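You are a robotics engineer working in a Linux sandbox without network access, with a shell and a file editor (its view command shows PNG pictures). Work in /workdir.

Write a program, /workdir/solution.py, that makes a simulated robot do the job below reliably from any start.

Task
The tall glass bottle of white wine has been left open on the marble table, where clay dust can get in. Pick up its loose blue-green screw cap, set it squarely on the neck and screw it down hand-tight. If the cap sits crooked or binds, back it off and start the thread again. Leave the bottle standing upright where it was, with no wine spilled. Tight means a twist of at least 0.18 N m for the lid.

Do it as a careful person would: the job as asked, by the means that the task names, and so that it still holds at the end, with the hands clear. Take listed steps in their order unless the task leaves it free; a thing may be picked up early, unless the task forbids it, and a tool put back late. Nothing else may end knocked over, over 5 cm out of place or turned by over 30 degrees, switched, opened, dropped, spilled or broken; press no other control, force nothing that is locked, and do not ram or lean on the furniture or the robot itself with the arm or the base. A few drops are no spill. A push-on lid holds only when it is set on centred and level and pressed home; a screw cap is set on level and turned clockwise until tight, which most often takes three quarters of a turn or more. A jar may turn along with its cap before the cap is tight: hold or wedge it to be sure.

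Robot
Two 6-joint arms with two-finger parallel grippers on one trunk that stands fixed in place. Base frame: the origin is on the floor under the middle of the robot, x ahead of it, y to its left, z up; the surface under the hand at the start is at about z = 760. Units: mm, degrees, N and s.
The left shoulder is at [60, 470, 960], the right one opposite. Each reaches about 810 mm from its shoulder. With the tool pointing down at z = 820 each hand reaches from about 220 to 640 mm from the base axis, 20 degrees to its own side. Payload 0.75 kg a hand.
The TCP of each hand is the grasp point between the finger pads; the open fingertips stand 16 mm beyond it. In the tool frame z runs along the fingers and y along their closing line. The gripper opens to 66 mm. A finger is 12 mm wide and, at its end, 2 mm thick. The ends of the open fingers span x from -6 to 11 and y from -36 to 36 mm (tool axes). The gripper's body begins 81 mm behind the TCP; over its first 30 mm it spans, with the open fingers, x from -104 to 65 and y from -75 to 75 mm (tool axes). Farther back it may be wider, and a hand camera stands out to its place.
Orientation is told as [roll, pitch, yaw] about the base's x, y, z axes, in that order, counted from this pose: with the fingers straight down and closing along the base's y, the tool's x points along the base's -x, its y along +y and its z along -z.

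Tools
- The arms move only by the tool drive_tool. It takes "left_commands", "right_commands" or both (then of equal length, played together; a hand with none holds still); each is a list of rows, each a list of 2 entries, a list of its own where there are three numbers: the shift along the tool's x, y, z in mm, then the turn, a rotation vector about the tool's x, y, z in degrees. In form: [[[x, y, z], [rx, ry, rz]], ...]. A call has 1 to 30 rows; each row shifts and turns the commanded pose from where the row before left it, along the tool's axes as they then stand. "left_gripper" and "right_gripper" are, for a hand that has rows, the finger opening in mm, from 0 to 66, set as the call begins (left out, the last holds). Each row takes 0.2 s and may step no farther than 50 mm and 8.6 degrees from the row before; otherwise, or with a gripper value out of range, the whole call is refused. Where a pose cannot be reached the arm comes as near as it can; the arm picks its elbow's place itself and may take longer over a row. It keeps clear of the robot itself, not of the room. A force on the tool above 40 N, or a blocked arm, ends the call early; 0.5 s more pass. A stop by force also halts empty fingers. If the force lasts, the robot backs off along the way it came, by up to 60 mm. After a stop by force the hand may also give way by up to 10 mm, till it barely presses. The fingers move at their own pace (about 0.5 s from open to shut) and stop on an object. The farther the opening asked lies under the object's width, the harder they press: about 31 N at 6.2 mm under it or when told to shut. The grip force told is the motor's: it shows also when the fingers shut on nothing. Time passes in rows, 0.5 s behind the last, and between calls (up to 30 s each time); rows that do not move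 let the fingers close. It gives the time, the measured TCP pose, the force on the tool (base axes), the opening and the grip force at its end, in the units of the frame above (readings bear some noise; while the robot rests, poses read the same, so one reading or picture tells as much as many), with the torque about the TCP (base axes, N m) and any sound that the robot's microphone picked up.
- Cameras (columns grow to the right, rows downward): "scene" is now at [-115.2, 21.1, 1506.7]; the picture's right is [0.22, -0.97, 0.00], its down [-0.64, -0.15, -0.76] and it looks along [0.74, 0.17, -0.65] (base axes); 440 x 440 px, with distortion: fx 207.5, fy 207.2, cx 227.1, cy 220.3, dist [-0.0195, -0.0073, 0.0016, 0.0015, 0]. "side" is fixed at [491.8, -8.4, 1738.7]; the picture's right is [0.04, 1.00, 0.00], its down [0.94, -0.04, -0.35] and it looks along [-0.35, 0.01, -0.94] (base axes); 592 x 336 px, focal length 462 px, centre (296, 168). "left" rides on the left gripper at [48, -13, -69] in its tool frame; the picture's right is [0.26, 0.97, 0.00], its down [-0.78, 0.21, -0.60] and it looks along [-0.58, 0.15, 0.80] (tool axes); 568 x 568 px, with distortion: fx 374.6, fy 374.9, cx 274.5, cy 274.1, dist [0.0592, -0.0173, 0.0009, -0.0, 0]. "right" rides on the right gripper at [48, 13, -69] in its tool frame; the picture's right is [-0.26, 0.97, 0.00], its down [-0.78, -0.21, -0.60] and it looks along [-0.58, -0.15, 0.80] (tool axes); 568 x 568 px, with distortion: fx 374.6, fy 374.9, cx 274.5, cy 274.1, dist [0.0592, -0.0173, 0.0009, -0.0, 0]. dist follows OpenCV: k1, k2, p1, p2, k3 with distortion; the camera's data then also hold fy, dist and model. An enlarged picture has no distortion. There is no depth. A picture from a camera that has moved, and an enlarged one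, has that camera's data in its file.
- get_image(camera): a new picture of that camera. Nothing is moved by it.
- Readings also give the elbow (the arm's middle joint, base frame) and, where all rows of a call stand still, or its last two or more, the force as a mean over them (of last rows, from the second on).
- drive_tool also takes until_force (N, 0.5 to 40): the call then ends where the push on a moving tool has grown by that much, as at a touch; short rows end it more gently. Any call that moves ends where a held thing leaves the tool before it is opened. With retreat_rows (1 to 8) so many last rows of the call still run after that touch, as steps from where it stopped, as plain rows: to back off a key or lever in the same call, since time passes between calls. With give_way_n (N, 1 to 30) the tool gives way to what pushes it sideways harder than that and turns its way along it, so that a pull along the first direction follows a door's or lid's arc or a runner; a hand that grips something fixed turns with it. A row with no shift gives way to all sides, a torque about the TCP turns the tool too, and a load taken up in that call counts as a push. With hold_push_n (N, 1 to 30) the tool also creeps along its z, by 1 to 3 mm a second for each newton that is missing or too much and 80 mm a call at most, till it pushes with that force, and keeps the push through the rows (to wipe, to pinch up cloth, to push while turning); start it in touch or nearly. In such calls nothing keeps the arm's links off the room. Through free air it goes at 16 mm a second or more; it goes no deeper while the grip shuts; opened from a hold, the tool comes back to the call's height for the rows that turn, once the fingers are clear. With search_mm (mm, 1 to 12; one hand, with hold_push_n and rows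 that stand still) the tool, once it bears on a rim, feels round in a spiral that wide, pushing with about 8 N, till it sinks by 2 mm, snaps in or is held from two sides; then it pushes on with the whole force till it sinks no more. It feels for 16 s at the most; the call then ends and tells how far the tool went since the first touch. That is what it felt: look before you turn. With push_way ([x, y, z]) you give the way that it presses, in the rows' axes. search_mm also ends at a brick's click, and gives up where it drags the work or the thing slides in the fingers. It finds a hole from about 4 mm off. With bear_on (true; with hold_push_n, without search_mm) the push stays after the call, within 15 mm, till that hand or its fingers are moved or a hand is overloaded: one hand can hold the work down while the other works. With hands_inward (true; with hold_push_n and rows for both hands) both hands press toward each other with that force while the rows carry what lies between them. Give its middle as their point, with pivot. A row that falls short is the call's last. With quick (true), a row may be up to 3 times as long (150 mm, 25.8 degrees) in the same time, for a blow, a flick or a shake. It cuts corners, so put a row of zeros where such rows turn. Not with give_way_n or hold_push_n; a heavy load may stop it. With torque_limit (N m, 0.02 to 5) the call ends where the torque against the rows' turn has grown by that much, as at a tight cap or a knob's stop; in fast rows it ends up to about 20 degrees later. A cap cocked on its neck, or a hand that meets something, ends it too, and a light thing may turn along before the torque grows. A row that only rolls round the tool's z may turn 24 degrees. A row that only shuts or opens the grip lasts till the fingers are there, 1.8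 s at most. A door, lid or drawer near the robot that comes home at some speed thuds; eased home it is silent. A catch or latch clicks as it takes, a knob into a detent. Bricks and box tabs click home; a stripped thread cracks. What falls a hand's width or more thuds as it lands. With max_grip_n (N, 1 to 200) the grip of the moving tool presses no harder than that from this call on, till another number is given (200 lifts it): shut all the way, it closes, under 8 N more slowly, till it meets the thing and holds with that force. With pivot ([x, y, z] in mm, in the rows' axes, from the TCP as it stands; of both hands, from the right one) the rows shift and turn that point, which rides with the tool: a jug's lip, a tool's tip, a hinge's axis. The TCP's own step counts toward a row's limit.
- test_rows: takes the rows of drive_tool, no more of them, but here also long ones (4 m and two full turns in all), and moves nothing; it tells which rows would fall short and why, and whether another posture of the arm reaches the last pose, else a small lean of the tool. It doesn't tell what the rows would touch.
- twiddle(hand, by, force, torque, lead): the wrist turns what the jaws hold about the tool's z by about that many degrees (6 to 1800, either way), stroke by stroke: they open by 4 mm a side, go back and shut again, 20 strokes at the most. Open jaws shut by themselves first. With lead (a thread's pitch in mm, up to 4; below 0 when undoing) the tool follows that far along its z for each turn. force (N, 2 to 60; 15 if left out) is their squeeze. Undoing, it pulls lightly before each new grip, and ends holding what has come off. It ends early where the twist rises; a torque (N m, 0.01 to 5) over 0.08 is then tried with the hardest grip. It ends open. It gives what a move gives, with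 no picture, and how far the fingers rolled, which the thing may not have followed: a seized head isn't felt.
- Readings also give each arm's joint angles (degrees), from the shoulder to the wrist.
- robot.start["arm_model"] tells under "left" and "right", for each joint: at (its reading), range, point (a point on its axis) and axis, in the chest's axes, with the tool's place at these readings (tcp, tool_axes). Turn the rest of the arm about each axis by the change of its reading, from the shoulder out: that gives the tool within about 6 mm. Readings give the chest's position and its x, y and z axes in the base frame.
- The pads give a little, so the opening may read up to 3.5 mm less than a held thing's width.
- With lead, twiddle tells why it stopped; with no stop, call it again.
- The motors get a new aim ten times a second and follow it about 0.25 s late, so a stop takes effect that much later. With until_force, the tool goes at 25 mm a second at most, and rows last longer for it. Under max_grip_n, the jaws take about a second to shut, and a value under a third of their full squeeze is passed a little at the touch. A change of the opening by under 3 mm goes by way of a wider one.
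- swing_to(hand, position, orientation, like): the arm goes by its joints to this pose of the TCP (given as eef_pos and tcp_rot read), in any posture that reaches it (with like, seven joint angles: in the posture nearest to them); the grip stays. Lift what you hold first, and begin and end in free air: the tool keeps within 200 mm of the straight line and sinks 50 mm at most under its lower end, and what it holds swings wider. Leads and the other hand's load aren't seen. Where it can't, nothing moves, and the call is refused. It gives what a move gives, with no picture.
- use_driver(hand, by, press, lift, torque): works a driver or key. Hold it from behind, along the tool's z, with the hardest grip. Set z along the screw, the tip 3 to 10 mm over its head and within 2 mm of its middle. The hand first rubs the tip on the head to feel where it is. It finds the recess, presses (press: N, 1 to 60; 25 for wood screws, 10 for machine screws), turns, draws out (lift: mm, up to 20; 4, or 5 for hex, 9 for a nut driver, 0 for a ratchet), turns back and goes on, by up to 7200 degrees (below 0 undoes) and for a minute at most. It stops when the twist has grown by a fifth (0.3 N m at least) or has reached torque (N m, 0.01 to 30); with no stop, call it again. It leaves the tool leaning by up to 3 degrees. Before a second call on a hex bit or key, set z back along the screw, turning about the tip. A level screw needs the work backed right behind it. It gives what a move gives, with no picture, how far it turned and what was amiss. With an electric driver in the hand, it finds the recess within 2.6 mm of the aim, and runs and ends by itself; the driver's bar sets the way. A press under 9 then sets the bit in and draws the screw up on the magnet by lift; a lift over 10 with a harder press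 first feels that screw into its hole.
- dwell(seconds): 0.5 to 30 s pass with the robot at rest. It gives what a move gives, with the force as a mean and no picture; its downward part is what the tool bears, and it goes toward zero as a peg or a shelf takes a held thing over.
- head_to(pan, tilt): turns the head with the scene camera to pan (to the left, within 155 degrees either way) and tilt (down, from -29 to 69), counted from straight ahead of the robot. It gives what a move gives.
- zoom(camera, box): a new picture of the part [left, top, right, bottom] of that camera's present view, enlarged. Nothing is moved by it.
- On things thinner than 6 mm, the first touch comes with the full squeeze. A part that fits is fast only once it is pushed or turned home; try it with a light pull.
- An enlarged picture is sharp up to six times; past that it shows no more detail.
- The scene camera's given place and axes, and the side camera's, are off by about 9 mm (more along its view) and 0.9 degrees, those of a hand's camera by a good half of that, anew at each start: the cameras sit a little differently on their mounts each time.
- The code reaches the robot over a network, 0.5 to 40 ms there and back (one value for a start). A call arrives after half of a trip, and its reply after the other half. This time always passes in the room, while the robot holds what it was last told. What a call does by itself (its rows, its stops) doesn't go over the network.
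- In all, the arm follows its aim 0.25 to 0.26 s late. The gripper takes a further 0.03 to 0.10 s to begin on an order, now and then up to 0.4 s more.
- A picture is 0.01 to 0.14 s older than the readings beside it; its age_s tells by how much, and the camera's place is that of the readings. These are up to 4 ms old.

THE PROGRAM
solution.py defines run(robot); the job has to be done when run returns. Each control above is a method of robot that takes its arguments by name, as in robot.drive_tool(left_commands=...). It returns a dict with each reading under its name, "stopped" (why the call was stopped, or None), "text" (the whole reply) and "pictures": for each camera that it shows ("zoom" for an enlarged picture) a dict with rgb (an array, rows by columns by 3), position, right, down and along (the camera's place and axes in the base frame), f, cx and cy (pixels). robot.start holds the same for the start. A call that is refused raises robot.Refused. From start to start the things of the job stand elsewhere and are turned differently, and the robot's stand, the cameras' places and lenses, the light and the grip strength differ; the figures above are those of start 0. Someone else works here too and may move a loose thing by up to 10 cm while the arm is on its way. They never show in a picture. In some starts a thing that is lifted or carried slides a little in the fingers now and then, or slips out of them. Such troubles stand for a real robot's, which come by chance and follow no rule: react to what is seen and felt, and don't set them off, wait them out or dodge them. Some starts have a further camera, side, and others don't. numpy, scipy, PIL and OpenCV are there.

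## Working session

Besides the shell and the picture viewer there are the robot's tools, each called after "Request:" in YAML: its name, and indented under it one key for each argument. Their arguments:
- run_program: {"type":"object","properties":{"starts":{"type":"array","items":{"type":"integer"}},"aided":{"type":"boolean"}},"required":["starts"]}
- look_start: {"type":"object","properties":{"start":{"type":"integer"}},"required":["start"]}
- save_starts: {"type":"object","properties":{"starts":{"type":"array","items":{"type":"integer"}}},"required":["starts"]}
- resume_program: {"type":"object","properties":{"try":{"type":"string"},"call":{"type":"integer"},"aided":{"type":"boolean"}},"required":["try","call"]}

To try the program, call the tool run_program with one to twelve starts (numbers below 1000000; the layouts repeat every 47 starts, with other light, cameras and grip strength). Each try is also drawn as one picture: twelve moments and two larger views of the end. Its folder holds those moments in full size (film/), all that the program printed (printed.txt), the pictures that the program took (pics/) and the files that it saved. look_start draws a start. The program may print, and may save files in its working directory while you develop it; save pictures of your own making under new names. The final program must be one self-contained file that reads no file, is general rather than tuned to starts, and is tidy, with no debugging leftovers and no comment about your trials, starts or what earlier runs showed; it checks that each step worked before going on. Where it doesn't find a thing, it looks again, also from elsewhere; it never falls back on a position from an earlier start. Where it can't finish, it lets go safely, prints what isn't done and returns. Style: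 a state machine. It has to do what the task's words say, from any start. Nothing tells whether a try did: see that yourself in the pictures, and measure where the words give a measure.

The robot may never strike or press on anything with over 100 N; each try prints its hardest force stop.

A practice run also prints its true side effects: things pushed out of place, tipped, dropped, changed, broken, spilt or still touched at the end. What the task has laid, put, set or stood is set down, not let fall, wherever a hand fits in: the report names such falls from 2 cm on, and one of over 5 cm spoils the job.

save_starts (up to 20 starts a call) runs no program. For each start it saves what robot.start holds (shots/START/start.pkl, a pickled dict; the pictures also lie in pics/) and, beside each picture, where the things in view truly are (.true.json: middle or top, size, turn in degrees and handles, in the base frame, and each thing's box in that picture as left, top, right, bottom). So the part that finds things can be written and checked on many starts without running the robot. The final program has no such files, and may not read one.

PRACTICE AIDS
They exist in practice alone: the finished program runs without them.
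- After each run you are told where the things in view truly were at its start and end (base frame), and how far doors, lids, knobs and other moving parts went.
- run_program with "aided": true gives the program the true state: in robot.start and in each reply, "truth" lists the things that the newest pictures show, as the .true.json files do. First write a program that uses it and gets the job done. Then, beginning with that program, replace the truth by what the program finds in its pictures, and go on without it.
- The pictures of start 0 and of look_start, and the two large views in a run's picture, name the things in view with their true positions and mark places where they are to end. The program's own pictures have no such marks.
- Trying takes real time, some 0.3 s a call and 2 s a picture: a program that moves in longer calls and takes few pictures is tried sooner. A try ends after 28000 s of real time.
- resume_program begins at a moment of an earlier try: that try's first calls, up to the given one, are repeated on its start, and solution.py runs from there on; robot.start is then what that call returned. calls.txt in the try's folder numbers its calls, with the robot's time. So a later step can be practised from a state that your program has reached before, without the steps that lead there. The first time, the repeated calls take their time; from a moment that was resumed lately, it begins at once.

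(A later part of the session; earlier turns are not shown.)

```bash
cd /workdir && ls runs | tail -5 && cat dev/p7_job.py
```

```text
023_start107
023_start108
023_start109
023_start99
024_start110


# ---------------------------------------------------------------- the job

# Hand poses high over the table: bearing and distance from the shoulder, height, the fingers' way, lean and roll.
LOOKOUTS = [(54, 360, 1150, 44, 10, 0), (32, 340, 1130, 59, 25, 0), (44, 390, 1128, 54, 45, 0), (60, 330, 1130, 14, 35, 0),
            (34, 310, 1160, 4, 5, 0), (42, 360, 1140, 39, 22, 30), (24, 380, 1135, 29, 40, -20)]
PARKED = LOOKOUTS[-1]
WORK_AREA = np.array([(200, 420, TABLE), (200, -420, TABLE), (560, 0, TABLE + BOTTLE_HEIGHT)])
HEAD_TILT = 48
TIGHT_TWIST, FIRM_TWIST = 0.3, 0.2
LEAST_TURN, MOST_TURN = 150, 620
MOST_VISITS = 12


class Moved(Trouble):
    """The bottle or the cap is no longer where it was seen."""


class Job:
    """A state machine: each state is a method that does one step, checks it and returns the next state."""

    def __init__(self, robot):
        self.robot, self.rig = robot, Rig(robot)
        self.planner = Planner(self.rig.chains)
        self.bottle = self.cap = self.plan = self.capper = self.helper = None
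        self.held = None      # the cap in the capper's tool frame, while that carries it
        self.neck = None      # the mouth where the helper's camera places it
        self.mouth = None     # the mouth where the capper has to aim
        self.on_neck = self.tight = False
        self.misses = 0

    def run(self):
        state, visits = self.survey, Counter()
        while state:
            visits[state] += 1
            if visits[state] > MOST_VISITS:
                state = self.give_up
            try:
                state = state()
            except (Trouble, self.robot.Refused) as trouble:
                print(f"{state.__name__}: {trouble}")
                state = self.recover

    # ------------------------------------------------------------ states

    def survey(self):
        """Look round the table with both hands, to learn how the arms and cameras truly stand."""
        rig, views = self.rig, []
        rig.turn_head(0, HEAD_TILT)
        for lookout in LOOKOUTS:
            rig.drive({arm: arm.aims([self.lookout_posture(arm, lookout)], 35)[0] for arm in rig.arms.values()})
            views += [rig.look(hand) for hand in HANDS]
        for hand, arm in rig.arms.items():
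            rig.calibration.fit_fingers([view for view in views if view.camera == hand], arm.told(), arm.opening())
        rig.calibration.fit(views + [rig.zoom("scene", (560, y, 830), 310) for y in (150, -150)])
        return self.find

    def find(self):
        """Find the bottle and the cap, with the head first and then with the hands from several places."""
        bottle = cap = None
        for view in self.search_views():
            bottle = bottle or self.find_bottle(view)
            cap = cap or self.find_cap(view) or (bottle and self.find_cap_on(bottle, view.camera))
            if bottle and cap:
                self.bottle, self.cap = bottle, cap
                self.on_neck = cap.p[2] > TABLE + BOTTLE_HEIGHT / 2
                return self.watch if self.on_neck else self.approach
        raise Trouble("the cap is not to be seen" if bottle else "no standing bottle is to be seen")

    def approach(self):
        plan, pose = self.planner.choose(self.cap.middle, self.bottle.p)
        self.adopt(plan)
        self.park(self.helper)
        self.move(self.capper, backed_off(pose, PICK_RUN_UP))
        return self.pick

    def pick(self):
        """Close in on the cap by the hand's own camera, take it and lift it."""
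        arm, cap = self.capper, self.cap
        axes = leaning(azimuth(arm.tool().R[:, 2]), self.plan.lean)
        for distance, reach in ((30, 25), (0, 10), (0, 6)):
            cap = self.sight(CAP_ON_TABLE, arm.name, cap, reach, "the cap on the table")
            goal = backed_off(pick_pose(cap.middle, axes), distance)
            if np.linalg.norm(goal.p - arm.tool().p) > 8:
                arm.line(goal.shifted(2 * UP), 10)
            arm.settle(goal, 1.5 + distance / 20, 1.5 + distance / 20)
        self.held = cap.seen_from(arm.tool())
        if not 2 * CAP_RADIUS - 6 < arm.grip(0) < 2 * CAP_RADIUS + 3:
            self.held = None
            raise Trouble("the fingers did not close on the cap")
        arm.line(goal.shifted(25 * UP))
        arm.line(backed_off(goal, PICK_RUN_UP).shifted(15 * UP))
        self.check_held()
        return self.watch

    def watch(self):
        """Bring the helper's camera to the neck."""
        plans = self.planner.plans(self.bottle.p)
        if self.held:
            plans = [plan for plan in plans if (plan.capper, plan.lean) == (self.plan.capper, self.plan.lean)
                     and bool(plan.hold) == bool(plans[0].hold)]
        if not plans:
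            if self.held:
                return self.set_down
            raise Trouble("no hand reaches the neck")
        self.adopt(plans[0])
        self.move(self.helper, self.planner.watching_pose(self.plan, self.bottle.p))
        self.neck = self.sight(COLLAR if self.on_neck else NECK, self.helper.name, self.bottle, 24, "the neck")
        self.mouth = (self.bottle.p + self.neck.p) / 2
        return self.come_to_cap if self.on_neck else self.carry

    def carry(self):
        self.check_held()
        self.move(self.capper, self.over_neck(45))
        return self.align

    def align(self):
        """Level the cap and bring it over the middle of the mouth, by both hands' cameras."""
        arm = self.capper
        dither = 0.8 * np.sqrt(max(self.misses - 1, 0)) * heading(137.5 * self.misses)
        for _ in range(8):
            offset, axis = self.measure_carried()
            if angle_between(self.held.axis, leaning(0, self.plan.lean)[2]) > 14:
                print("the cap has turned in the fingers")
                return self.set_down
            if offset[2] < 14 and np.hypot(*(offset - dither)[:2]) < 1.0 and angle_between(axis, UP) < 2:
                break
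            goal = self.over_neck(18 if offset[2] > 30 else 9).shifted(dither)
            if np.linalg.norm(goal.p - arm.tool().p) > 8:
                arm.line(goal.shifted(2 * UP), 10)
            arm.settle(goal, 0.5, 2.5)
        self.mouth = self.mouth + dither
        return self.seat

    def seat(self):
        """Lower the cap onto the thread and let it settle there."""
        arm = self.capper
        self.lower(arm, self.over_neck(-SEAT_DEPTH), 0)
        self.on_neck = True
        offset, _ = self.measure_on_neck()
        if offset[2] > 5 - SEAT_DEPTH:
            print("the cap did not go down on the neck")
            return self.lift_off
        self.mouth = arm.tool().outer(self.held.p) - offset
        arm.ease()
        arm.grip(FULLY_OPEN)
        self.held = None
        arm.line(backed_off(arm.tool(), 25))
        return self.hold

    def come_to_cap(self):
        """Bring the empty capper to a cap that already sits on the neck."""
        pose = self.at_cap(self.plan.stroke[0])
        self.move(self.capper, pose.shifted(60 * UP))
        self.capper.line(pose.shifted(35 * UP))
        self.sight_cap_on_neck(24)
        return self.hold

    def hold(self):
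        """See that the cap sits squarely, and take the neck with the helper."""
        offset, axis = self.measure_on_neck()
        if offset[2] > 3.5 - SEAT_DEPTH or angle_between(axis, UP) > 5:
            print("the cap sits crooked")
            return self.back_off
        self.hold_neck()
        return self.screw

    def screw(self):
        """Turn the cap clockwise, stroke by stroke, until it twice refuses to go on."""
        arm, (first, last) = self.capper, self.plan.stroke
        ways = np.linspace(first, last, round((first - last) / 7) + 1)
        self.open_hand_to(first)
        self.sight_cap_on_neck(8)
        start, idle = self.mouth, [self.turn_to(way) for way in ways[1:]]
        self.sight_cap_on_neck(8)
        drift, self.mouth = self.mouth - start, start
        turned, stops = 0.0, 0
        while stops < 2:
            if turned > MOST_TURN:
                print("the thread has not caught")
                return self.back_off
            self.take_cap(first)
            angle, stopped = self.stroke(ways, np.array(idle), drift)
            arm.ease()
            arm.grip(LOOSE)
            turned += angle
            stops = (stops + 1 if angle < 32 else 1) if stopped else 0
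        self.tight = True
        return self.inspect

    def inspect(self):
        """Let go of the bottle and see that the cap stopped at the foot of the thread."""
        self.capper.grip(FULLY_OPEN)
        self.capper.line(backed_off(self.capper.tool(), 25))
        self.release_neck()
        offset, axis = self.measure_on_neck()
        if offset[2] > -1.2 - SEAT_DEPTH or angle_between(axis, UP) > 4:
            print("the cap binds")
            self.tight = False
            return self.back_off
        return self.finish

    def back_off(self):
        """Unscrew a cap that sits crooked or binds, until it lifts off."""
        arm, (first, last) = self.capper, self.plan.stroke
        for _ in range(10):
            self.hold_neck()
            self.take_cap(last)
            for way in np.linspace(last, first, 8)[1:]:
                self.turn_to(way)
            rest = arm.tool()
            for rise in (5, 10, 15):
                arm.correct(rest.shifted(rise * UP), 0, 0)
            if arm.tool().p[2] - rest.p[2] > 8 and arm.grips():
                self.held = self.cap.seen_from(rest)
                return self.lift_off
            arm.ease()
            arm.grip(LOOSE)
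        raise Trouble("the cap does not come off")

    def lift_off(self):
        self.misses += 1
        self.capper.line(self.capper.tool().shifted((self.mouth[2] + 14 - self.capper.tool().outer(self.held.p)[2]) * UP), 6)
        self.on_neck = False
        self.release_neck()
        return self.align

    def set_down(self):
        """Put the carried cap back on the table, to take it anew."""
        self.put_cap_down()
        return self.recover

    def recover(self):
        """Get clear of the bottle and look again."""
        if self.held and not self.on_neck and self.capper.grips():
            self.bottle = self.find_bottle(self.rig.zoom("scene", WORK_AREA, 40)) or self.bottle
            return self.watch
        self.clear_hands()
        return self.find

    def finish(self):
        self.clear_hands()
        bottle = self.find_bottle(self.rig.zoom("scene", WORK_AREA, 40))
        if not (bottle and self.find_cap_on(bottle, "scene")):
            raise Trouble("the capped bottle is not to be seen standing")
        print("done: the cap is screwed down tight and the bottle stands upright")

    def give_up(self):
        for step in (self.put_cap_down, self.clear_hands):
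            try:
                step()
            except (Trouble, self.robot.Refused) as trouble:
                print(trouble)
        print("not done: " + ("the last look at the bottle failed" if self.tight else
                              "the cap is not screwed down tight" if self.on_neck else "the cap is not on the bottle"))

    # ------------------------------------------------------------ looking

    def search_views(self):
        rig = self.rig
        yield rig.zoom("scene", WORK_AREA, 40)
        for pan in (35, -35, 0):
            rig.turn_head(pan, HEAD_TILT)
            yield rig.zoom("scene", WORK_AREA @ rot(-pan * UP), 40)
        for lookout in LOOKOUTS[:3] + [PARKED]:
            for arm in rig.arms.values():
                arm.swing([self.lookout_posture(arm, lookout)])
                yield rig.look(arm.name)

    def close_look_at_bottle(self, camera, guess):
        return locate(BOTTLE, self.rig.zoom(camera, [guess.p, guess.p - BOTTLE_HEIGHT * UP], 55), guess, 14, 0.5, 3)

    def find_bottle(self, view):
        found = (self.close_look_at_bottle(view.camera, guess) for guess in bottle_places(view)[:3] if guess.match > 0.24)
        return next((bottle for bottle in found if bottle.match > GOOD_MATCH), None)

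    def find_cap(self, view):
        found = (locate(CAP_ON_TABLE, self.rig.zoom(view.camera, guess.middle, 45), guess, 10, 1, 3)
                 for guess in cap_places(view)[:3])
        return next((cap for cap in found if cap.match > GOOD_MATCH), None)

    def find_cap_on(self, bottle, camera):
        cap = locate(CAP, self.rig.zoom(camera, bottle.p, 45), Body(bottle.p - SEAT_DEPTH * UP), 14, 4)
        return cap if cap.match > GOOD_MATCH else None

    def sight(self, shape, camera, guess, reach, name, tilt=1.0):
        """Find a thing close to where it is expected."""
        points = shape.outline(guess, self.rig.lens(camera).pose.p)[0]
        body = locate(shape, self.rig.zoom(camera, points, reach + 3), guess, reach, tilt)
        if body.match < GOOD_MATCH or np.linalg.norm(body.p - guess.p) > 1.6 * reach:
            raise Moved(f"{name} is not where it was")
        return body

    def check_bottle(self):
        """Raise if the head sees the bottle in another place. An arm that hides it is no reason to stop."""
        bottle = self.close_look_at_bottle("scene", self.bottle)
        if bottle.match < GOOD_MATCH:
            bottle = self.find_bottle(self.rig.zoom("scene", WORK_AREA, 40)) or self.bottle
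        if np.hypot(*(bottle.p - self.bottle.p)[:2]) > 14:
            self.bottle = bottle
            raise Moved("the bottle has been moved")

    def check_held(self):
        """See how the cap lies in the fingers."""
        arm = self.capper
        if not arm.grips():
            raise Moved("the cap has slipped out")
        view = self.rig.look(arm.name)
        cap = locate(CAP, view, self.held.carried_by(arm.tool()), 12, 12)
        if cap.match > GOOD_MATCH:
            self.held = cap.seen_from(arm.tool())

    def sight_cap_on_neck(self, reach):
        self.cap = self.sight(CAP, self.capper.name, Body(self.mouth - SEAT_DEPTH * UP), reach, "the cap on the neck", 3)
        self.mouth = self.cap.p + SEAT_DEPTH * UP

    def side_look(self, shape, expected, reach):
        """The helper's view of the neck and of the cap, which is expected at an offset from the mouth."""
        view = self.rig.zoom(self.helper.name, [self.neck.p - 44 * UP, self.neck.p + expected.p + CAP_HEIGHT * UP], 8 + reach)
        neck = locate(shape, view, self.neck, 8, 0.8, 4 if shape is NECK else 0.5)
        if neck.match < GOOD_MATCH:
            raise Moved("the neck is not where it was")
        cap = locate(CAP, view, Body(neck.p + expected.p, expected.axis), reach, 6)
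        if cap.match < GOOD_MATCH:
            raise Moved("the cap is not at the neck")
        self.neck = neck
        return cap.p - neck.p, cap.axis, neck.p - view.pose.p

    def measure_carried(self):
        """The carried cap's offset from the mouth and its axis. Brings `held` and `mouth` up to date."""
        arm = self.capper
        if not arm.grips():
            raise Moved("the cap has slipped out")
        cap = self.held.carried_by(arm.tool())
        view = self.rig.zoom(arm.name, [cap.p + CAP_HEIGHT * UP, cap.p - 25 * UP], 24)
        cap = locate(CAP, view, cap, 10, 10)
        if cap.match < GOOD_MATCH:
            raise Moved("the cap is not to be seen in the fingers")
        expected = cap.p - self.mouth
        offset, axis, sight = self.side_look(NECK, Body(expected, cap.axis), 22 if expected[2] > 30 else 8)
        offsets = [(offset, sight, (0.3, 0.4, 0.0045 * np.linalg.norm(sight)))]
        if offset[2] < 26:
            neck = locate(NECK, view, Body(cap.p - offset), 3, 0.8, 0.5)
            if neck.match > 0.3:
                offsets.append((cap.p - neck.p, neck.p - view.pose.p, (0.55, 20, 20)))
        offset = fused(offsets)
        axis = unit(fused([(axis, sight * [1, 1, 0], (0.7, 1, 2.5)), (cap.axis, (cap.p - view.pose.p) * [1, 1, 0], (0.7, 1, 2.5))]))
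        self.held, self.mouth = Body(cap.p, axis).seen_from(arm.tool()), cap.p - offset
        return offset, axis

    def measure_on_neck(self):
        """Offset and axis of a cap that hides the thread."""
        return self.side_look(COLLAR, Body(-0.6 * SEAT_DEPTH * UP), 13)[:2]

    # ------------------------------------------------------------ moving

    def adopt(self, plan):
        self.plan, self.capper, self.helper = plan, self.rig.arms[plan.capper], self.rig.arms[plan.helper]

    @staticmethod
    def lookout_posture(arm, lookout):
        bearing, distance, height, way, lean, roll = lookout
        inward = -np.sign(arm.chain.shoulder[1])
        place = np.r_[(arm.chain.shoulder + distance * heading(inward * bearing))[:2], height]
        return max(arm.chain.solutions(Pose(place, leaning(inward * way, lean) @ rot([0, 0, -inward * roll]))), key=lambda q: q[4])

    def over_neck(self, height):
        first, last = self.plan.stroke
        return carrying_pose(self.held, self.mouth + height * UP, first if self.capper.name == "right" else last, self.plan.lean)

    def at_cap(self, way):
        return turning_pose(self.mouth + (CAP_HEIGHT / 2 - SEAT_DEPTH) * UP, way, self.plan.lean)

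    def route(self, arm, goal):
        other = next(each for each in self.rig.arms.values() if each is not arm)
        shape = np.r_[hand_points(arm.opening()), HELD_CAP[:len(HELD_CAP) * arm.grips()]]
        return self.planner.route(arm.name, arm.posture(), goal, shape, self.bottle.p, other.tool().outer(hand_points(other.opening())))

    def move(self, arm, pose):
        """Go to a pose round the bottle, with a look at the bottle after each leg of the way."""
        goal, loaded = self.planner.posture(arm.name, pose, 3), arm.grips()
        if goal is None:
            raise Trouble(f"the {arm.name} arm cannot reach {np.round(pose.p)}")
        for corner in self.route(arm, goal):
            start = arm.posture()
            legs = int(np.linalg.norm(arm.chain.pose(corner).p - arm.tool().p) / 130) + 1
            for leg in np.linspace(start, corner, legs + 1)[1:]:
                arm.swing([leg])
                if loaded and not arm.grips():
                    raise Moved("the cap has slipped out")
                self.check_bottle()

    def park(self, arm):
        goal = self.lookout_posture(arm, PARKED)
        if np.abs(goal - arm.posture()).max() > 6:
            arm.swing(self.route(arm, goal) if self.bottle else [goal])

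    def clear_hands(self):
        """Open both hands, draw them straight back from what they are at, and park them."""
        self.held = None
        arms = (self.capper, self.helper) if self.plan else self.rig.arms.values()
        for arm in arms:
            if arm.opening() < FULLY_OPEN - 3:
                arm.ease()
                arm.grip(FULLY_OPEN)
            tool = arm.tool()
            near = tool.p[2] < TABLE + 70 or (self.bottle and np.linalg.norm(tool.p - self.bottle.p + 25 * UP) < 80)
            for clear in (backed_off(tool, 70), backed_off(tool, 25).shifted(50 * UP), tool.shifted(60 * UP)) * bool(near):
                if self.planner.posture(arm.name, clear, 3) is not None:
                    arm.line(clear)
                    break
        for arm in arms:
            self.park(arm)

    @staticmethod
    def lower(arm, goal, beyond):
        """Feel down toward a pose, in small steps that keep the hand over it, until something bears the hand."""
        for height in np.arange(arm.tool().p[2] - goal.p[2], -beyond - 13, -2.5)[1:]:
            arm.correct(goal.shifted(height * UP), 0, np.array([0.5, 0, 0, 0.5, 0.5, 0.5]))
            if arm.tool().p[2] - goal.p[2] - height > 8:
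                break

    def put_cap_down(self):
        if not (self.held and self.capper.grips()) or self.on_neck:
            return
        arm = self.capper
        places = [self.bottle.p * [1, 1, 0] + 150 * heading(way) + TABLE * UP for way in range(110, 251, 20)]
        picks = [(*self.planner.pick(arm.name, place + CAP_HEIGHT / 2 * UP, self.plan.lean, self.bottle.p), place)
                 for place in places if place[0] > 260]
        pose, _, place = max(picks, key=lambda pick: pick[1], default=(None, 0, None))
        if pose is None:
            raise Trouble("no free place to put the cap down")
        pose = Pose(place + CAP_HEIGHT / 2 * UP - pose.R @ self.held.middle, pose.R)
        self.move(arm, pose.shifted(60 * UP))
        arm.line(pose.shifted(20 * UP))
        self.lower(arm, pose, 12)
        arm.ease()
        arm.grip(FULLY_OPEN)
        self.held = None

    def hold_neck(self):
        arm = self.helper
        if not self.plan.hold or arm.grips():
            return
        cap = Body(self.neck.p - SEAT_DEPTH * UP)
        arm.line(backed_off(holding_pose(self.neck.p, *self.plan.hold), 28))
        cap = self.sight(CAP, arm.name, cap, 10, "the cap on the neck", 3)
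        goal = holding_pose(cap.p + SEAT_DEPTH * UP, *self.plan.hold)
        arm.line(goal, 10)
        arm.settle(goal, 1.0, 3)
        arm.ease()
        if not 21 < arm.grip(0) < 34:
            raise Trouble("the fingers did not close on the neck")

    def release_neck(self):
        arm = self.helper
        if arm.shut:
            arm.ease()
            arm.grip(FULLY_OPEN)
            arm.line(backed_off(arm.tool(), HOLD_RUN_UP))

    def open_hand_to(self, way):
        """Bring the loose fingers round the cap and turn them to a compass way."""
        arm, now = self.capper, azimuth(self.capper.tool().R[:, 2])
        if np.linalg.norm(arm.tool().p - self.at_cap(now).p) > 8:
            arm.line(self.at_cap(now), 10)
        if arm.opening() > LOOSE + 5:
            arm.grip(LOOSE)
        arm.go(arm.postures([self.at_cap(now + turn) for turn in np.linspace(0, wrap(way - now), 9)[1:]]), learn=0.5)
        arm.settle(self.at_cap(way), 1.5, 2)

    def take_cap(self, way):
        arm = self.capper
        self.open_hand_to(way)
        self.sight_cap_on_neck(8)
        arm.settle(self.at_cap(way), 1.0, 2)
        arm.ease()
        if not 2 * CAP_RADIUS - 6 < arm.grip(0) < 2 * CAP_RADIUS + 3:
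            raise Trouble("the fingers did not close on the cap")

    def turn_to(self, way, shift=np.zeros(3)):
        """Turn the capper a little about the neck. Returns the twist that it then bears."""
        arm = self.capper
        halfway = way + wrap(azimuth(arm.tool().R[:, 2]) - way) / 2
        arm.go(arm.postures([self.at_cap(each).shifted(shift) for each in (halfway, way)]))
        return arm.read("torque")[2]

    def stroke(self, ways, idle, drift):
        """One clockwise stroke. Returns its angle and whether the cap resisted. An unheld bottle is pressed down."""
        arm, width, twists = self.capper, self.capper.opening(), []
        press = 3 if self.plan.hold else 20
        for way, friction, share in zip(ways[1:], idle, np.linspace(0, 1, len(ways))[1:]):
            twists.append(self.turn_to(way, share * drift - press * UP) - friction)
            if twists[-1] > TIGHT_TWIST or sum(twists[-3:]) > 3 * FIRM_TWIST + 0.06 or arm.opening() < width - 1.5:
                return ways[0] - way, True
        return ways[0] - ways[-1], False


def run(robot):
    Job(robot).run()
```

```bash
cd /workdir && cat runs/024_start110/diag.txt | cut -c1-220
```

```text
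[0] SURVEY t=0 B([405 2 908.0] yaw 131 tilt 0 ) C([370 -120 772.0] yaw 180 tilt 0 )
[25] [1.3, -0.8, 0.4, -3.6, 1.7, -0.1, -4.0, 3.8, -4.3, 0.3, -0.3, 0.1, 0.8, -0.6, 0.1, -1.3, 1.8, -1.9, 5.9, 0.3, -6.0, 0.3, -0.0, -0.2, -1.4, 7.9, 0.5, -0.3, 0.1, -0.4]
[25] FIND t=16 B([405 2 908.0] yaw 131 tilt 0 ) C([370 -120 772.0] yaw 180 tilt 0 )
[27]      s BOTTLE 0.60 [ 405.    3. 1055.] d [ 3. -1. -1.] tilt 0.2
[28]      s CAP_ON_TABLE 0.80 [ 373.5 -120.   756. ] d [ 3.4 -0.8 -4. ] tilt 0.7
[28] APPROACH t=16 B([405 2 908.0] yaw 131 tilt 0 ) C([370 -120 772.0] yaw 180 tilt 0 )
[28]    Plan(capper='right', helper='left', lean=45, stroke=(np.float64(83.87438510431062), np.float64(33.87438510431061)), hold=(-53.55516293740755, 90), merit=np.float64(63.00000000000001))
[30]      s BOTTLE 0.61 [ 405.7    3.  1054.5] d [ 0.7  0.  -0.5] tilt 0.3
[32]      s BOTTLE 0.61 [ 405.6    3.  1054.6] d [ 0.6  0.  -0.4] tilt 0.3
[34]      s BOTTLE 0.61 [ 405.7    3.  1054.5] d [ 0.7  0.  -0.5] tilt 0.3
[34] PICK t=25 B([405 2 908.0] yaw 131 tilt 0 ) C([370 -120 772.0] yaw 180 tilt 0 )
[35]      r CAP_ON_TABLE 0.69 [ 358.6 -116.   763.1] d [-15.    4.    7.1] tilt 0.4
[38]      r CAP_ON_TABLE 0.67 [ 361.  -118.6  763.6] d [ 2.5 -2.6  0.5] tilt 1.0
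[41]      r CAP_ON_TABLE 0.54 [ 361.1 -118.3  763.4] d [ 0.1  0.3 -0.2] tilt 1.1
[46]      r CAP 0.55 [ 324.1 -158.6  837.6] d [0.3 0.1 1.1] tilt 3.0
[46] WATCH t=35 B([405 2 908.0] yaw 131 tilt 0 ) C([332 -160 846.0] yaw -180 tilt 0 )
[46]    Plan(capper='right', helper='left', lean=45, stroke=(np.float64(83.87438510431062), np.float64(33.87438510431061)), hold=(-53.55516293740755, 90), merit=np.float64(63.00000000000001))
[48]      s BOTTLE 0.60 [ 405.8    3.  1054.4] d [ 0.9 -0.  -0.6] tilt 0.3
[51]      s BOTTLE 0.60 [ 405.8    3.  1054.4] d [ 0.9  0.  -0.6] tilt 0.3
[53]      s BOTTLE 0.60 [ 406.4    3.  1053.9] d [ 1.5  0.  -1.1] tilt 0.3
[54]      l NECK 0.48 [ 394.4    7.9 1062.1] d [-10.5   4.9   7.1] tilt 0.3
[54] CARRY t=41 B([405 2 908.0] yaw 131 tilt 0 ) C([331 -161 846.0] yaw -180 tilt 0 )
[55]      r CAP 0.58 [ 322.6 -159.9  837.4] d [-0.4  0.2 -0.2] tilt 2.6
[57]      s BOTTLE 0.61 [ 406.2    3.  1054.1] d [ 1.3 -0.  -0.9] tilt 0.3
[59]      s BOTTLE 0.60 [ 406.2    3.  1054.1] d [ 1.2  0.  -0.9] tilt 0.3
[61]      s BOTTLE 0.61 [ 406.2    3.  1054.1] d [ 1.3  0.  -0.9] tilt 0.3
[63]      s BOTTLE 0.60 [ 406.4    3.  1054. ] d [ 1.4  0.  -1. ] tilt 0.3
[65]      s BOTTLE 0.60 [ 406.6    3.  1053.8] d [ 1.7  0.  -1.2] tilt 0.4
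[65] ALIGN t=50 B([405 2 908.0] yaw 131 tilt 0 ) C([409 7 1110.0] yaw -144 tilt 3 )
[66]      r CAP 0.62 [ 397.5    5.  1102.6] d [ 0.3 -0.7  0.3] tilt 1.3
[67]      l NECK 0.48 [ 394.8    7.7 1061.7] d [ 0.3 -0.2 -0.3] tilt 0.4
[67]      l CAP 0.68 [ 397.1   14.1 1102.6] d [ 4.5  6.9 -3.1] tilt 3.2
[67]    measure_carried [ 2.34  6.39 40.93] [0.02 0.06 1.  ] B([405 2 908.0] yaw 131 tilt 0 ) C([409 7 1110.0] yaw -144 tilt 3 )
[74]      r CAP 0.60 [ 395.2   -2.1 1079.6] d [-0.4 -0.4  0.2] tilt 2.2
[75]      l NECK 0.51 [ 395.2    7.5 1061.9] d [ 0.4 -0.2  0.1] tilt 0.5
[75]      l CAP 0.56 [ 395.3    5.8 1081. ] d [ 0.1 -1.   1.1] tilt 0.4
[75]      r NECK 0.60 [ 394.1    0.9 1062.2] d [-1.   1.3  1.7] tilt 0.3
[75]    measure_carried [ 0.64 -2.2  19.54] [-0.   -0.01  1.  ] B([405 2 908.0] yaw 131 tilt 0 ) C([406 -1 1087.0] yaw -144 tilt 1 )
[85]      r CAP 0.58 [ 392.8    0.9 1067.4] d [ 0.2  0.1 -0.4] tilt 1.4
[86]      l NECK 0.52 [ 395.2    7.5 1061.9] d [0. 0. 0.] tilt 0.4
[86]      l CAP 0.51 [ 393.     8.4 1068.7] d [-0.4  0.2 -0.5] tilt 1.1
[86]      r NECK 0.55 [ 393.8    0.6 1060.9] d [-1.2  0.7  0.3] tilt 0.4
[86]    measure_carried [-1.6   0.43  7.24] [0.01 0.   1.  ] B([405 2 908.0] yaw 131 tilt 0 ) C([404 2 1075.0] yaw -145 tilt 0 )
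[92]      r CAP 0.60 [ 393.8   -0.1 1068.3] d [-0.2 -0.7 -0. ] tilt 1.5
[93]      l NECK 0.52 [ 395.1    7.5 1061.9] d [-0.1  0.   0. ] tilt 0.3
[93]      l CAP 0.52 [ 394.4    7.1 1069.7] d [-0.3  0.2 -0.4] tilt 1.8
[93]      r NECK 0.56 [ 393.7   -0.4 1060.7] d [-0.9 -0.7  0.1] tilt 0.4
[93]    measure_carried [-0.45 -0.68  8.  ] [-0.    0.01  1.  ] B([405 2 908.0] yaw 131 tilt 0 ) C([405 1 1075.0] yaw -144 tilt 0 )
[93] SEAT t=68 B([405 2 908.0] yaw 131 tilt 0 ) C([405 1 1075.0] yaw -144 tilt 0 )
[101]      l COLLAR 0.55 [ 394.9    8.8 1062.1] d [-0.2  1.3  0.2] tilt 0.3
[101]      l CAP 0.49 [ 396.1   10.6 1061.9] d [ 1.2  1.8 10.3] tilt 1.3
[101]    measure_on_neck [ 1.15  1.79 -0.17] [ 0.01 -0.02  1.  ] B([405 2 908.0] yaw 131 tilt 0 ) C([407 4 1068.0] yaw -145 tilt 1 )
[101] LIFT_OFF t=74 B([405 2 908.0] yaw 131 tilt 0 ) C([407 4 1068.0] yaw -145 tilt 1 )
[102] ALIGN t=76 B([405 2 908.0] yaw 131 tilt 0 ) C([408 5 1084.0] yaw -145 tilt 0 )
[103]      r CAP 0.59 [ 396.5    3.1 1076.7] d [-0.1 -0.   0.3] tilt 1.8
[104]      l NECK 0.52 [ 395.     7.6 1061.9] d [ 0.1 -1.2 -0.2] tilt 0.3
[104]      l CAP 0.54 [ 396.5   11.5 1077.2] d [-0.7  1.3 -1.1] tilt 1.8
[104]      r NECK 0.63 [ 394.2    0.8 1062.7] d [-0.8  1.5  1.3] tilt 0.5
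[104]    measure_carried [ 2.05  3.41 15.7 ] [0.01 0.   1.  ] B([405 2 908.0] yaw 131 tilt 0 ) C([408 4 1084.0] yaw -145 tilt 0 )
[110]      r CAP 0.58 [ 394.5   -0.4 1072.4] d [0.4 0.1 0.4] tilt 2.2
[111]      l NECK 0.52 [ 395.2    7.6 1061.8] d [ 0.2 -0.  -0. ] tilt 0.7
[111]      l CAP 0.53 [ 394.4    8.1 1073.1] d [-0.8  0.6 -0.1] tilt 1.3
[111]      r NECK 0.55 [ 394.3    0.3 1061.5] d [-0.9  1.2  0.3] tilt 0.4
[111]    measure_carried [-0.16 -0.04 11.68] [-0.01 -0.01  1.  ] B([405 2 908.0] yaw 131 tilt 0 ) C([406 1 1080.0] yaw -145 tilt 1 )
[111] SEAT t=80 B([405 2 908.0] yaw 131 tilt 0 ) C([406 1 1080.0] yaw -145 tilt 1 )
[127]      l COLLAR 0.35 [ 391.9   11.8 1062. ] d [-3.2  4.2  0.2] tilt 0.7
[127]   !! measure_on_neck Moved('the neck is not where it was')
[127]   !! seat Moved('the neck is not where it was')
[127] RECOVER t=92 B([405 2 908.0] yaw 131 tilt 0 ) C([405 1 1051.0] yaw -145 tilt 0 )
[132] FIND t=102 B([405 2 908.0] yaw 131 tilt 0 ) C([405 2 1050.0] yaw -145 tilt 0 )
[134]      s BOTTLE 0.53 [ 407.1    2.8 1054.7] d [-0.9 -1.2 -1.3] tilt 0.6
[135]      s CAP 0.77 [ 401.1    2.6 1038.4] d [-6.  -0.3  1.2] tilt 1.2
[135] WATCH t=102 B([405 2 908.0] yaw 131 tilt 0 ) C([405 2 1050.0] yaw -145 tilt 0 )
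[135]    Plan(capper='left', helper='right', lean=45, stroke=(np.float64(-38.396059421768015), np.float64(-88.39605942176802)), hold=(53.70062704139375, 90), merit=np.float64(62.0))
[137]      s BOTTLE 0.53 [ 409.2    3.  1053.1] d [ 2.1  0.2 -1.6] tilt 0.7
[139]      s BOTTLE 0.54 [ 408.4    3.1 1053.7] d [ 1.4  0.2 -1. ] tilt 0.7
[141]      s BOTTLE 0.48 [ 411.     2.8 1055.7] d [ 4. -0.  1.] tilt 1.4
[142]      r COLLAR 0.35 [ 388.4   -2.3 1064.5] d [-18.6  -5.2   9.8] tilt 0.9
[142]   !! watch Moved('the neck is not where it was')
[142] RECOVER t=108 B([405 2 908.0] yaw 131 tilt 0 ) C([405 2 1050.0] yaw -145 tilt 0 )
[143] FIND t=112 B([405 2 908.0] yaw 131 tilt 0 ) C([405 2 1050.0] yaw -145 tilt 0 )
[145]      s BOTTLE 0.53 [ 406.9    2.9 1054.8] d [-1.1 -1.1 -1.2] tilt 0.6
[146]      s CAP 0.76 [ 401.1    2.6 1038.4] d [-5.8 -0.3  1.1] tilt 1.1
[146] WATCH t=112 B([405 2 908.0] yaw 131 tilt 0 ) C([405 2 1050.0] yaw -145 tilt 0 )
[146]    Plan(capper='left', helper='right', lean=45, stroke=(np.float64(-38.40732346225184), np.float64(-88.40732346225184)), hold=(53.71256157061795, 90), merit=np.float64(62.0))
[148]      s BOTTLE 0.53 [ 408.7    3.  1053.4] d [ 1.8  0.2 -1.4] tilt 0.7
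[150]      s BOTTLE 0.53 [ 408.6    3.1 1053.5] d [ 1.7  0.2 -1.3] tilt 0.7
[152]      s BOTTLE 0.54 [ 409.8    3.2 1052.8] d [ 2.8  0.3 -2. ] tilt 0.8
[153]      r COLLAR 0.54 [ 394.2    3.1 1060.1] d [-12.7   0.3   5.3] tilt 0.6
[153] COME_TO_CAP t=118 B([405 2 908.0] yaw 131 tilt 0 ) C([405 2 1050.0] yaw -145 tilt 0 )
[155]      s BOTTLE 0.54 [ 409.6    3.1 1053.1] d [ 2.7  0.3 -1.7] tilt 0.8
[157]      s BOTTLE 0.52 [ 409.1    3.  1054.7] d [ 2.1  0.2 -0.1] tilt 0.9
[159]      s BOTTLE 0.55 [ 409.6    3.  1053.2] d [ 2.7  0.2 -1.6] tilt 0.8
[161]      l CAP 0.69 [ 396.4    7.6 1045.8] d [-4.2  4.6  5.8] tilt 1.6
[161] HOLD t=124 B([405 2 908.0] yaw 131 tilt 0 ) C([405 2 1050.0] yaw -145 tilt 0 )
[162]      r COLLAR 0.61 [ 394.3    2.9 1059.8] d [ 0.  -0.2 -0.3] tilt 0.7
[162]      r CAP 0.49 [ 392.7    1.5 1041.3] d [-1.6 -1.4 -8. ] tilt 0.6
[162]    measure_on_neck [ -1.59  -1.41 -18.47] [-0.   -0.01  1.  ] B([405 2 908.0] yaw 131 tilt 0 ) C([405 2 1050.0] yaw -145 tilt 0 )
[164]      r CAP 0.53 [ 393.7    2.6 1041.9] d [-0.6 -0.3 -0.4] tilt 0.2
[170] SCREW t=132 B([405 2 908.0] yaw 131 tilt 0 ) C([404 2 1051.0] yaw -146 tilt 0 )
[175]      l CAP 0.63 [ 396.     6.9 1045.9] d [-0.4 -0.7  0.1] tilt 2.5
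[183]      l CAP 0.66 [ 395.7    7.3 1045.2] d [-0.3  0.4 -0.7] tilt 1.8
[185]      l CAP 0.62 [ 396.4    6.5 1045.9] d [ 0.4 -0.4 -0. ] tilt 2.7
[195]    stroke 50 False [0.04 0.03 0.02 0.04 0.   0.04 0.06] 31.8 32.6 drift [-0.3  0.4 -0.7] B([405 1 908.0] yaw 131 tilt 0 ) C([405 1 1050.0] yaw 164 tilt 0 )
[199]      l CAP 0.63 [ 396.2    7.2 1044.9] d [-0.2  0.6 -1. ] tilt 2.3
[208]    stroke 50 False [ 0.05  0.02  0.02  0.08 -0.01  0.04  0.06] 31.6 32.8 drift [-0.3  0.4 -0.7] B([404 2 908.0] yaw 131 tilt 0 ) C([403 2 1050.0] yaw 114 tilt 0 )
[212]      l CAP 0.62 [ 395.7    7.2 1044.7] d [-0.5  0.1 -0.2] tilt 2.3
[221]    stroke 50 False [0.03 0.04 0.06 0.06 0.03 0.03 0.11] 31.6 32.6 drift [-0.3  0.4 -0.7] B([404 2 908.0] yaw 131 tilt 0 ) C([403 2 1049.0] yaw 64 tilt 0 )
[225]      l CAP 0.62 [ 395.     7.2 1044.5] d [-0.7 -0.1 -0.2] tilt 1.8
[234]    stroke 50 False [ 0.02  0.01  0.01  0.03 -0.02  0.    0.08] 31.4 33.0 drift [-0.3  0.4 -0.7] B([404 1 908.0] yaw 131 tilt 0 ) C([404 1 1048.0] yaw 13 tilt 0 )
[238]      l CAP 0.64 [ 395.5    6.6 1043.3] d [ 0.5 -0.6 -1.1] tilt 2.8
[247]    stroke 50 False [0.01 0.01 0.04 0.06 0.04 0.03 0.2 ] 31.5 32.6 drift [-0.3  0.4 -0.7] B([404 2 908.0] yaw 131 tilt 0 ) C([404 2 1048.0] yaw -37 tilt 0 )
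[251]      l CAP 0.63 [ 395.5    6.8 1042.8] d [-0.   0.2 -0.5] tilt 2.2
[255]    stroke 14 True [0.26 0.31] 30.9 32.9 drift [-0.3  0.4 -0.7] B([404 1 908.0] yaw 131 tilt 0 ) C([404 1 1048.0] yaw -51 tilt 0 )
[259]      l CAP 0.63 [ 395.7    6.8 1043.3] d [ 0.2 -0.   0.5] tilt 2.2
[263]    stroke 14 True [0.1  0.34] 31.7 32.7 drift [-0.3  0.4 -0.7] B([404 1 908.0] yaw 131 tilt 0 ) C([404 1 1048.0] yaw -53 tilt 0 )
[265] INSPECT t=237 B([404 1 908.0] yaw 131 tilt 0 ) C([404 1 1048.0] yaw -53 tilt 0 )
[271]      r COLLAR 0.66 [ 392.1    1.3 1059.7] d [-2.1 -1.6 -0.1] tilt 1.0
[271]      r CAP 0.50 [ 390.7    0.1 1038.6] d [ -1.4  -1.2 -10.5] tilt 0.4
[271]    measure_on_neck [ -1.43  -1.24 -21.03] [0.01 0.   1.  ] B([404 1 908.0] yaw 131 tilt 0 ) C([404 1 1048.0] yaw -53 tilt 0 )
[271] FINISH t=243 B([404 1 908.0] yaw 131 tilt 0 ) C([404 1 1048.0] yaw -53 tilt 0 )
[276]      s BOTTLE 0.52 [ 406.5    2.8 1057.3] d [ 4.5 -1.2  1.3] tilt 1.0
[277]      s CAP 0.74 [ 393.     2.2 1041.1] d [-13.5  -0.6   1.3] tilt 2.8
[277] END B([404 1 908.0] yaw 131 tilt 0 ) C([404 1 1048.0] yaw -53 tilt 0 )
```

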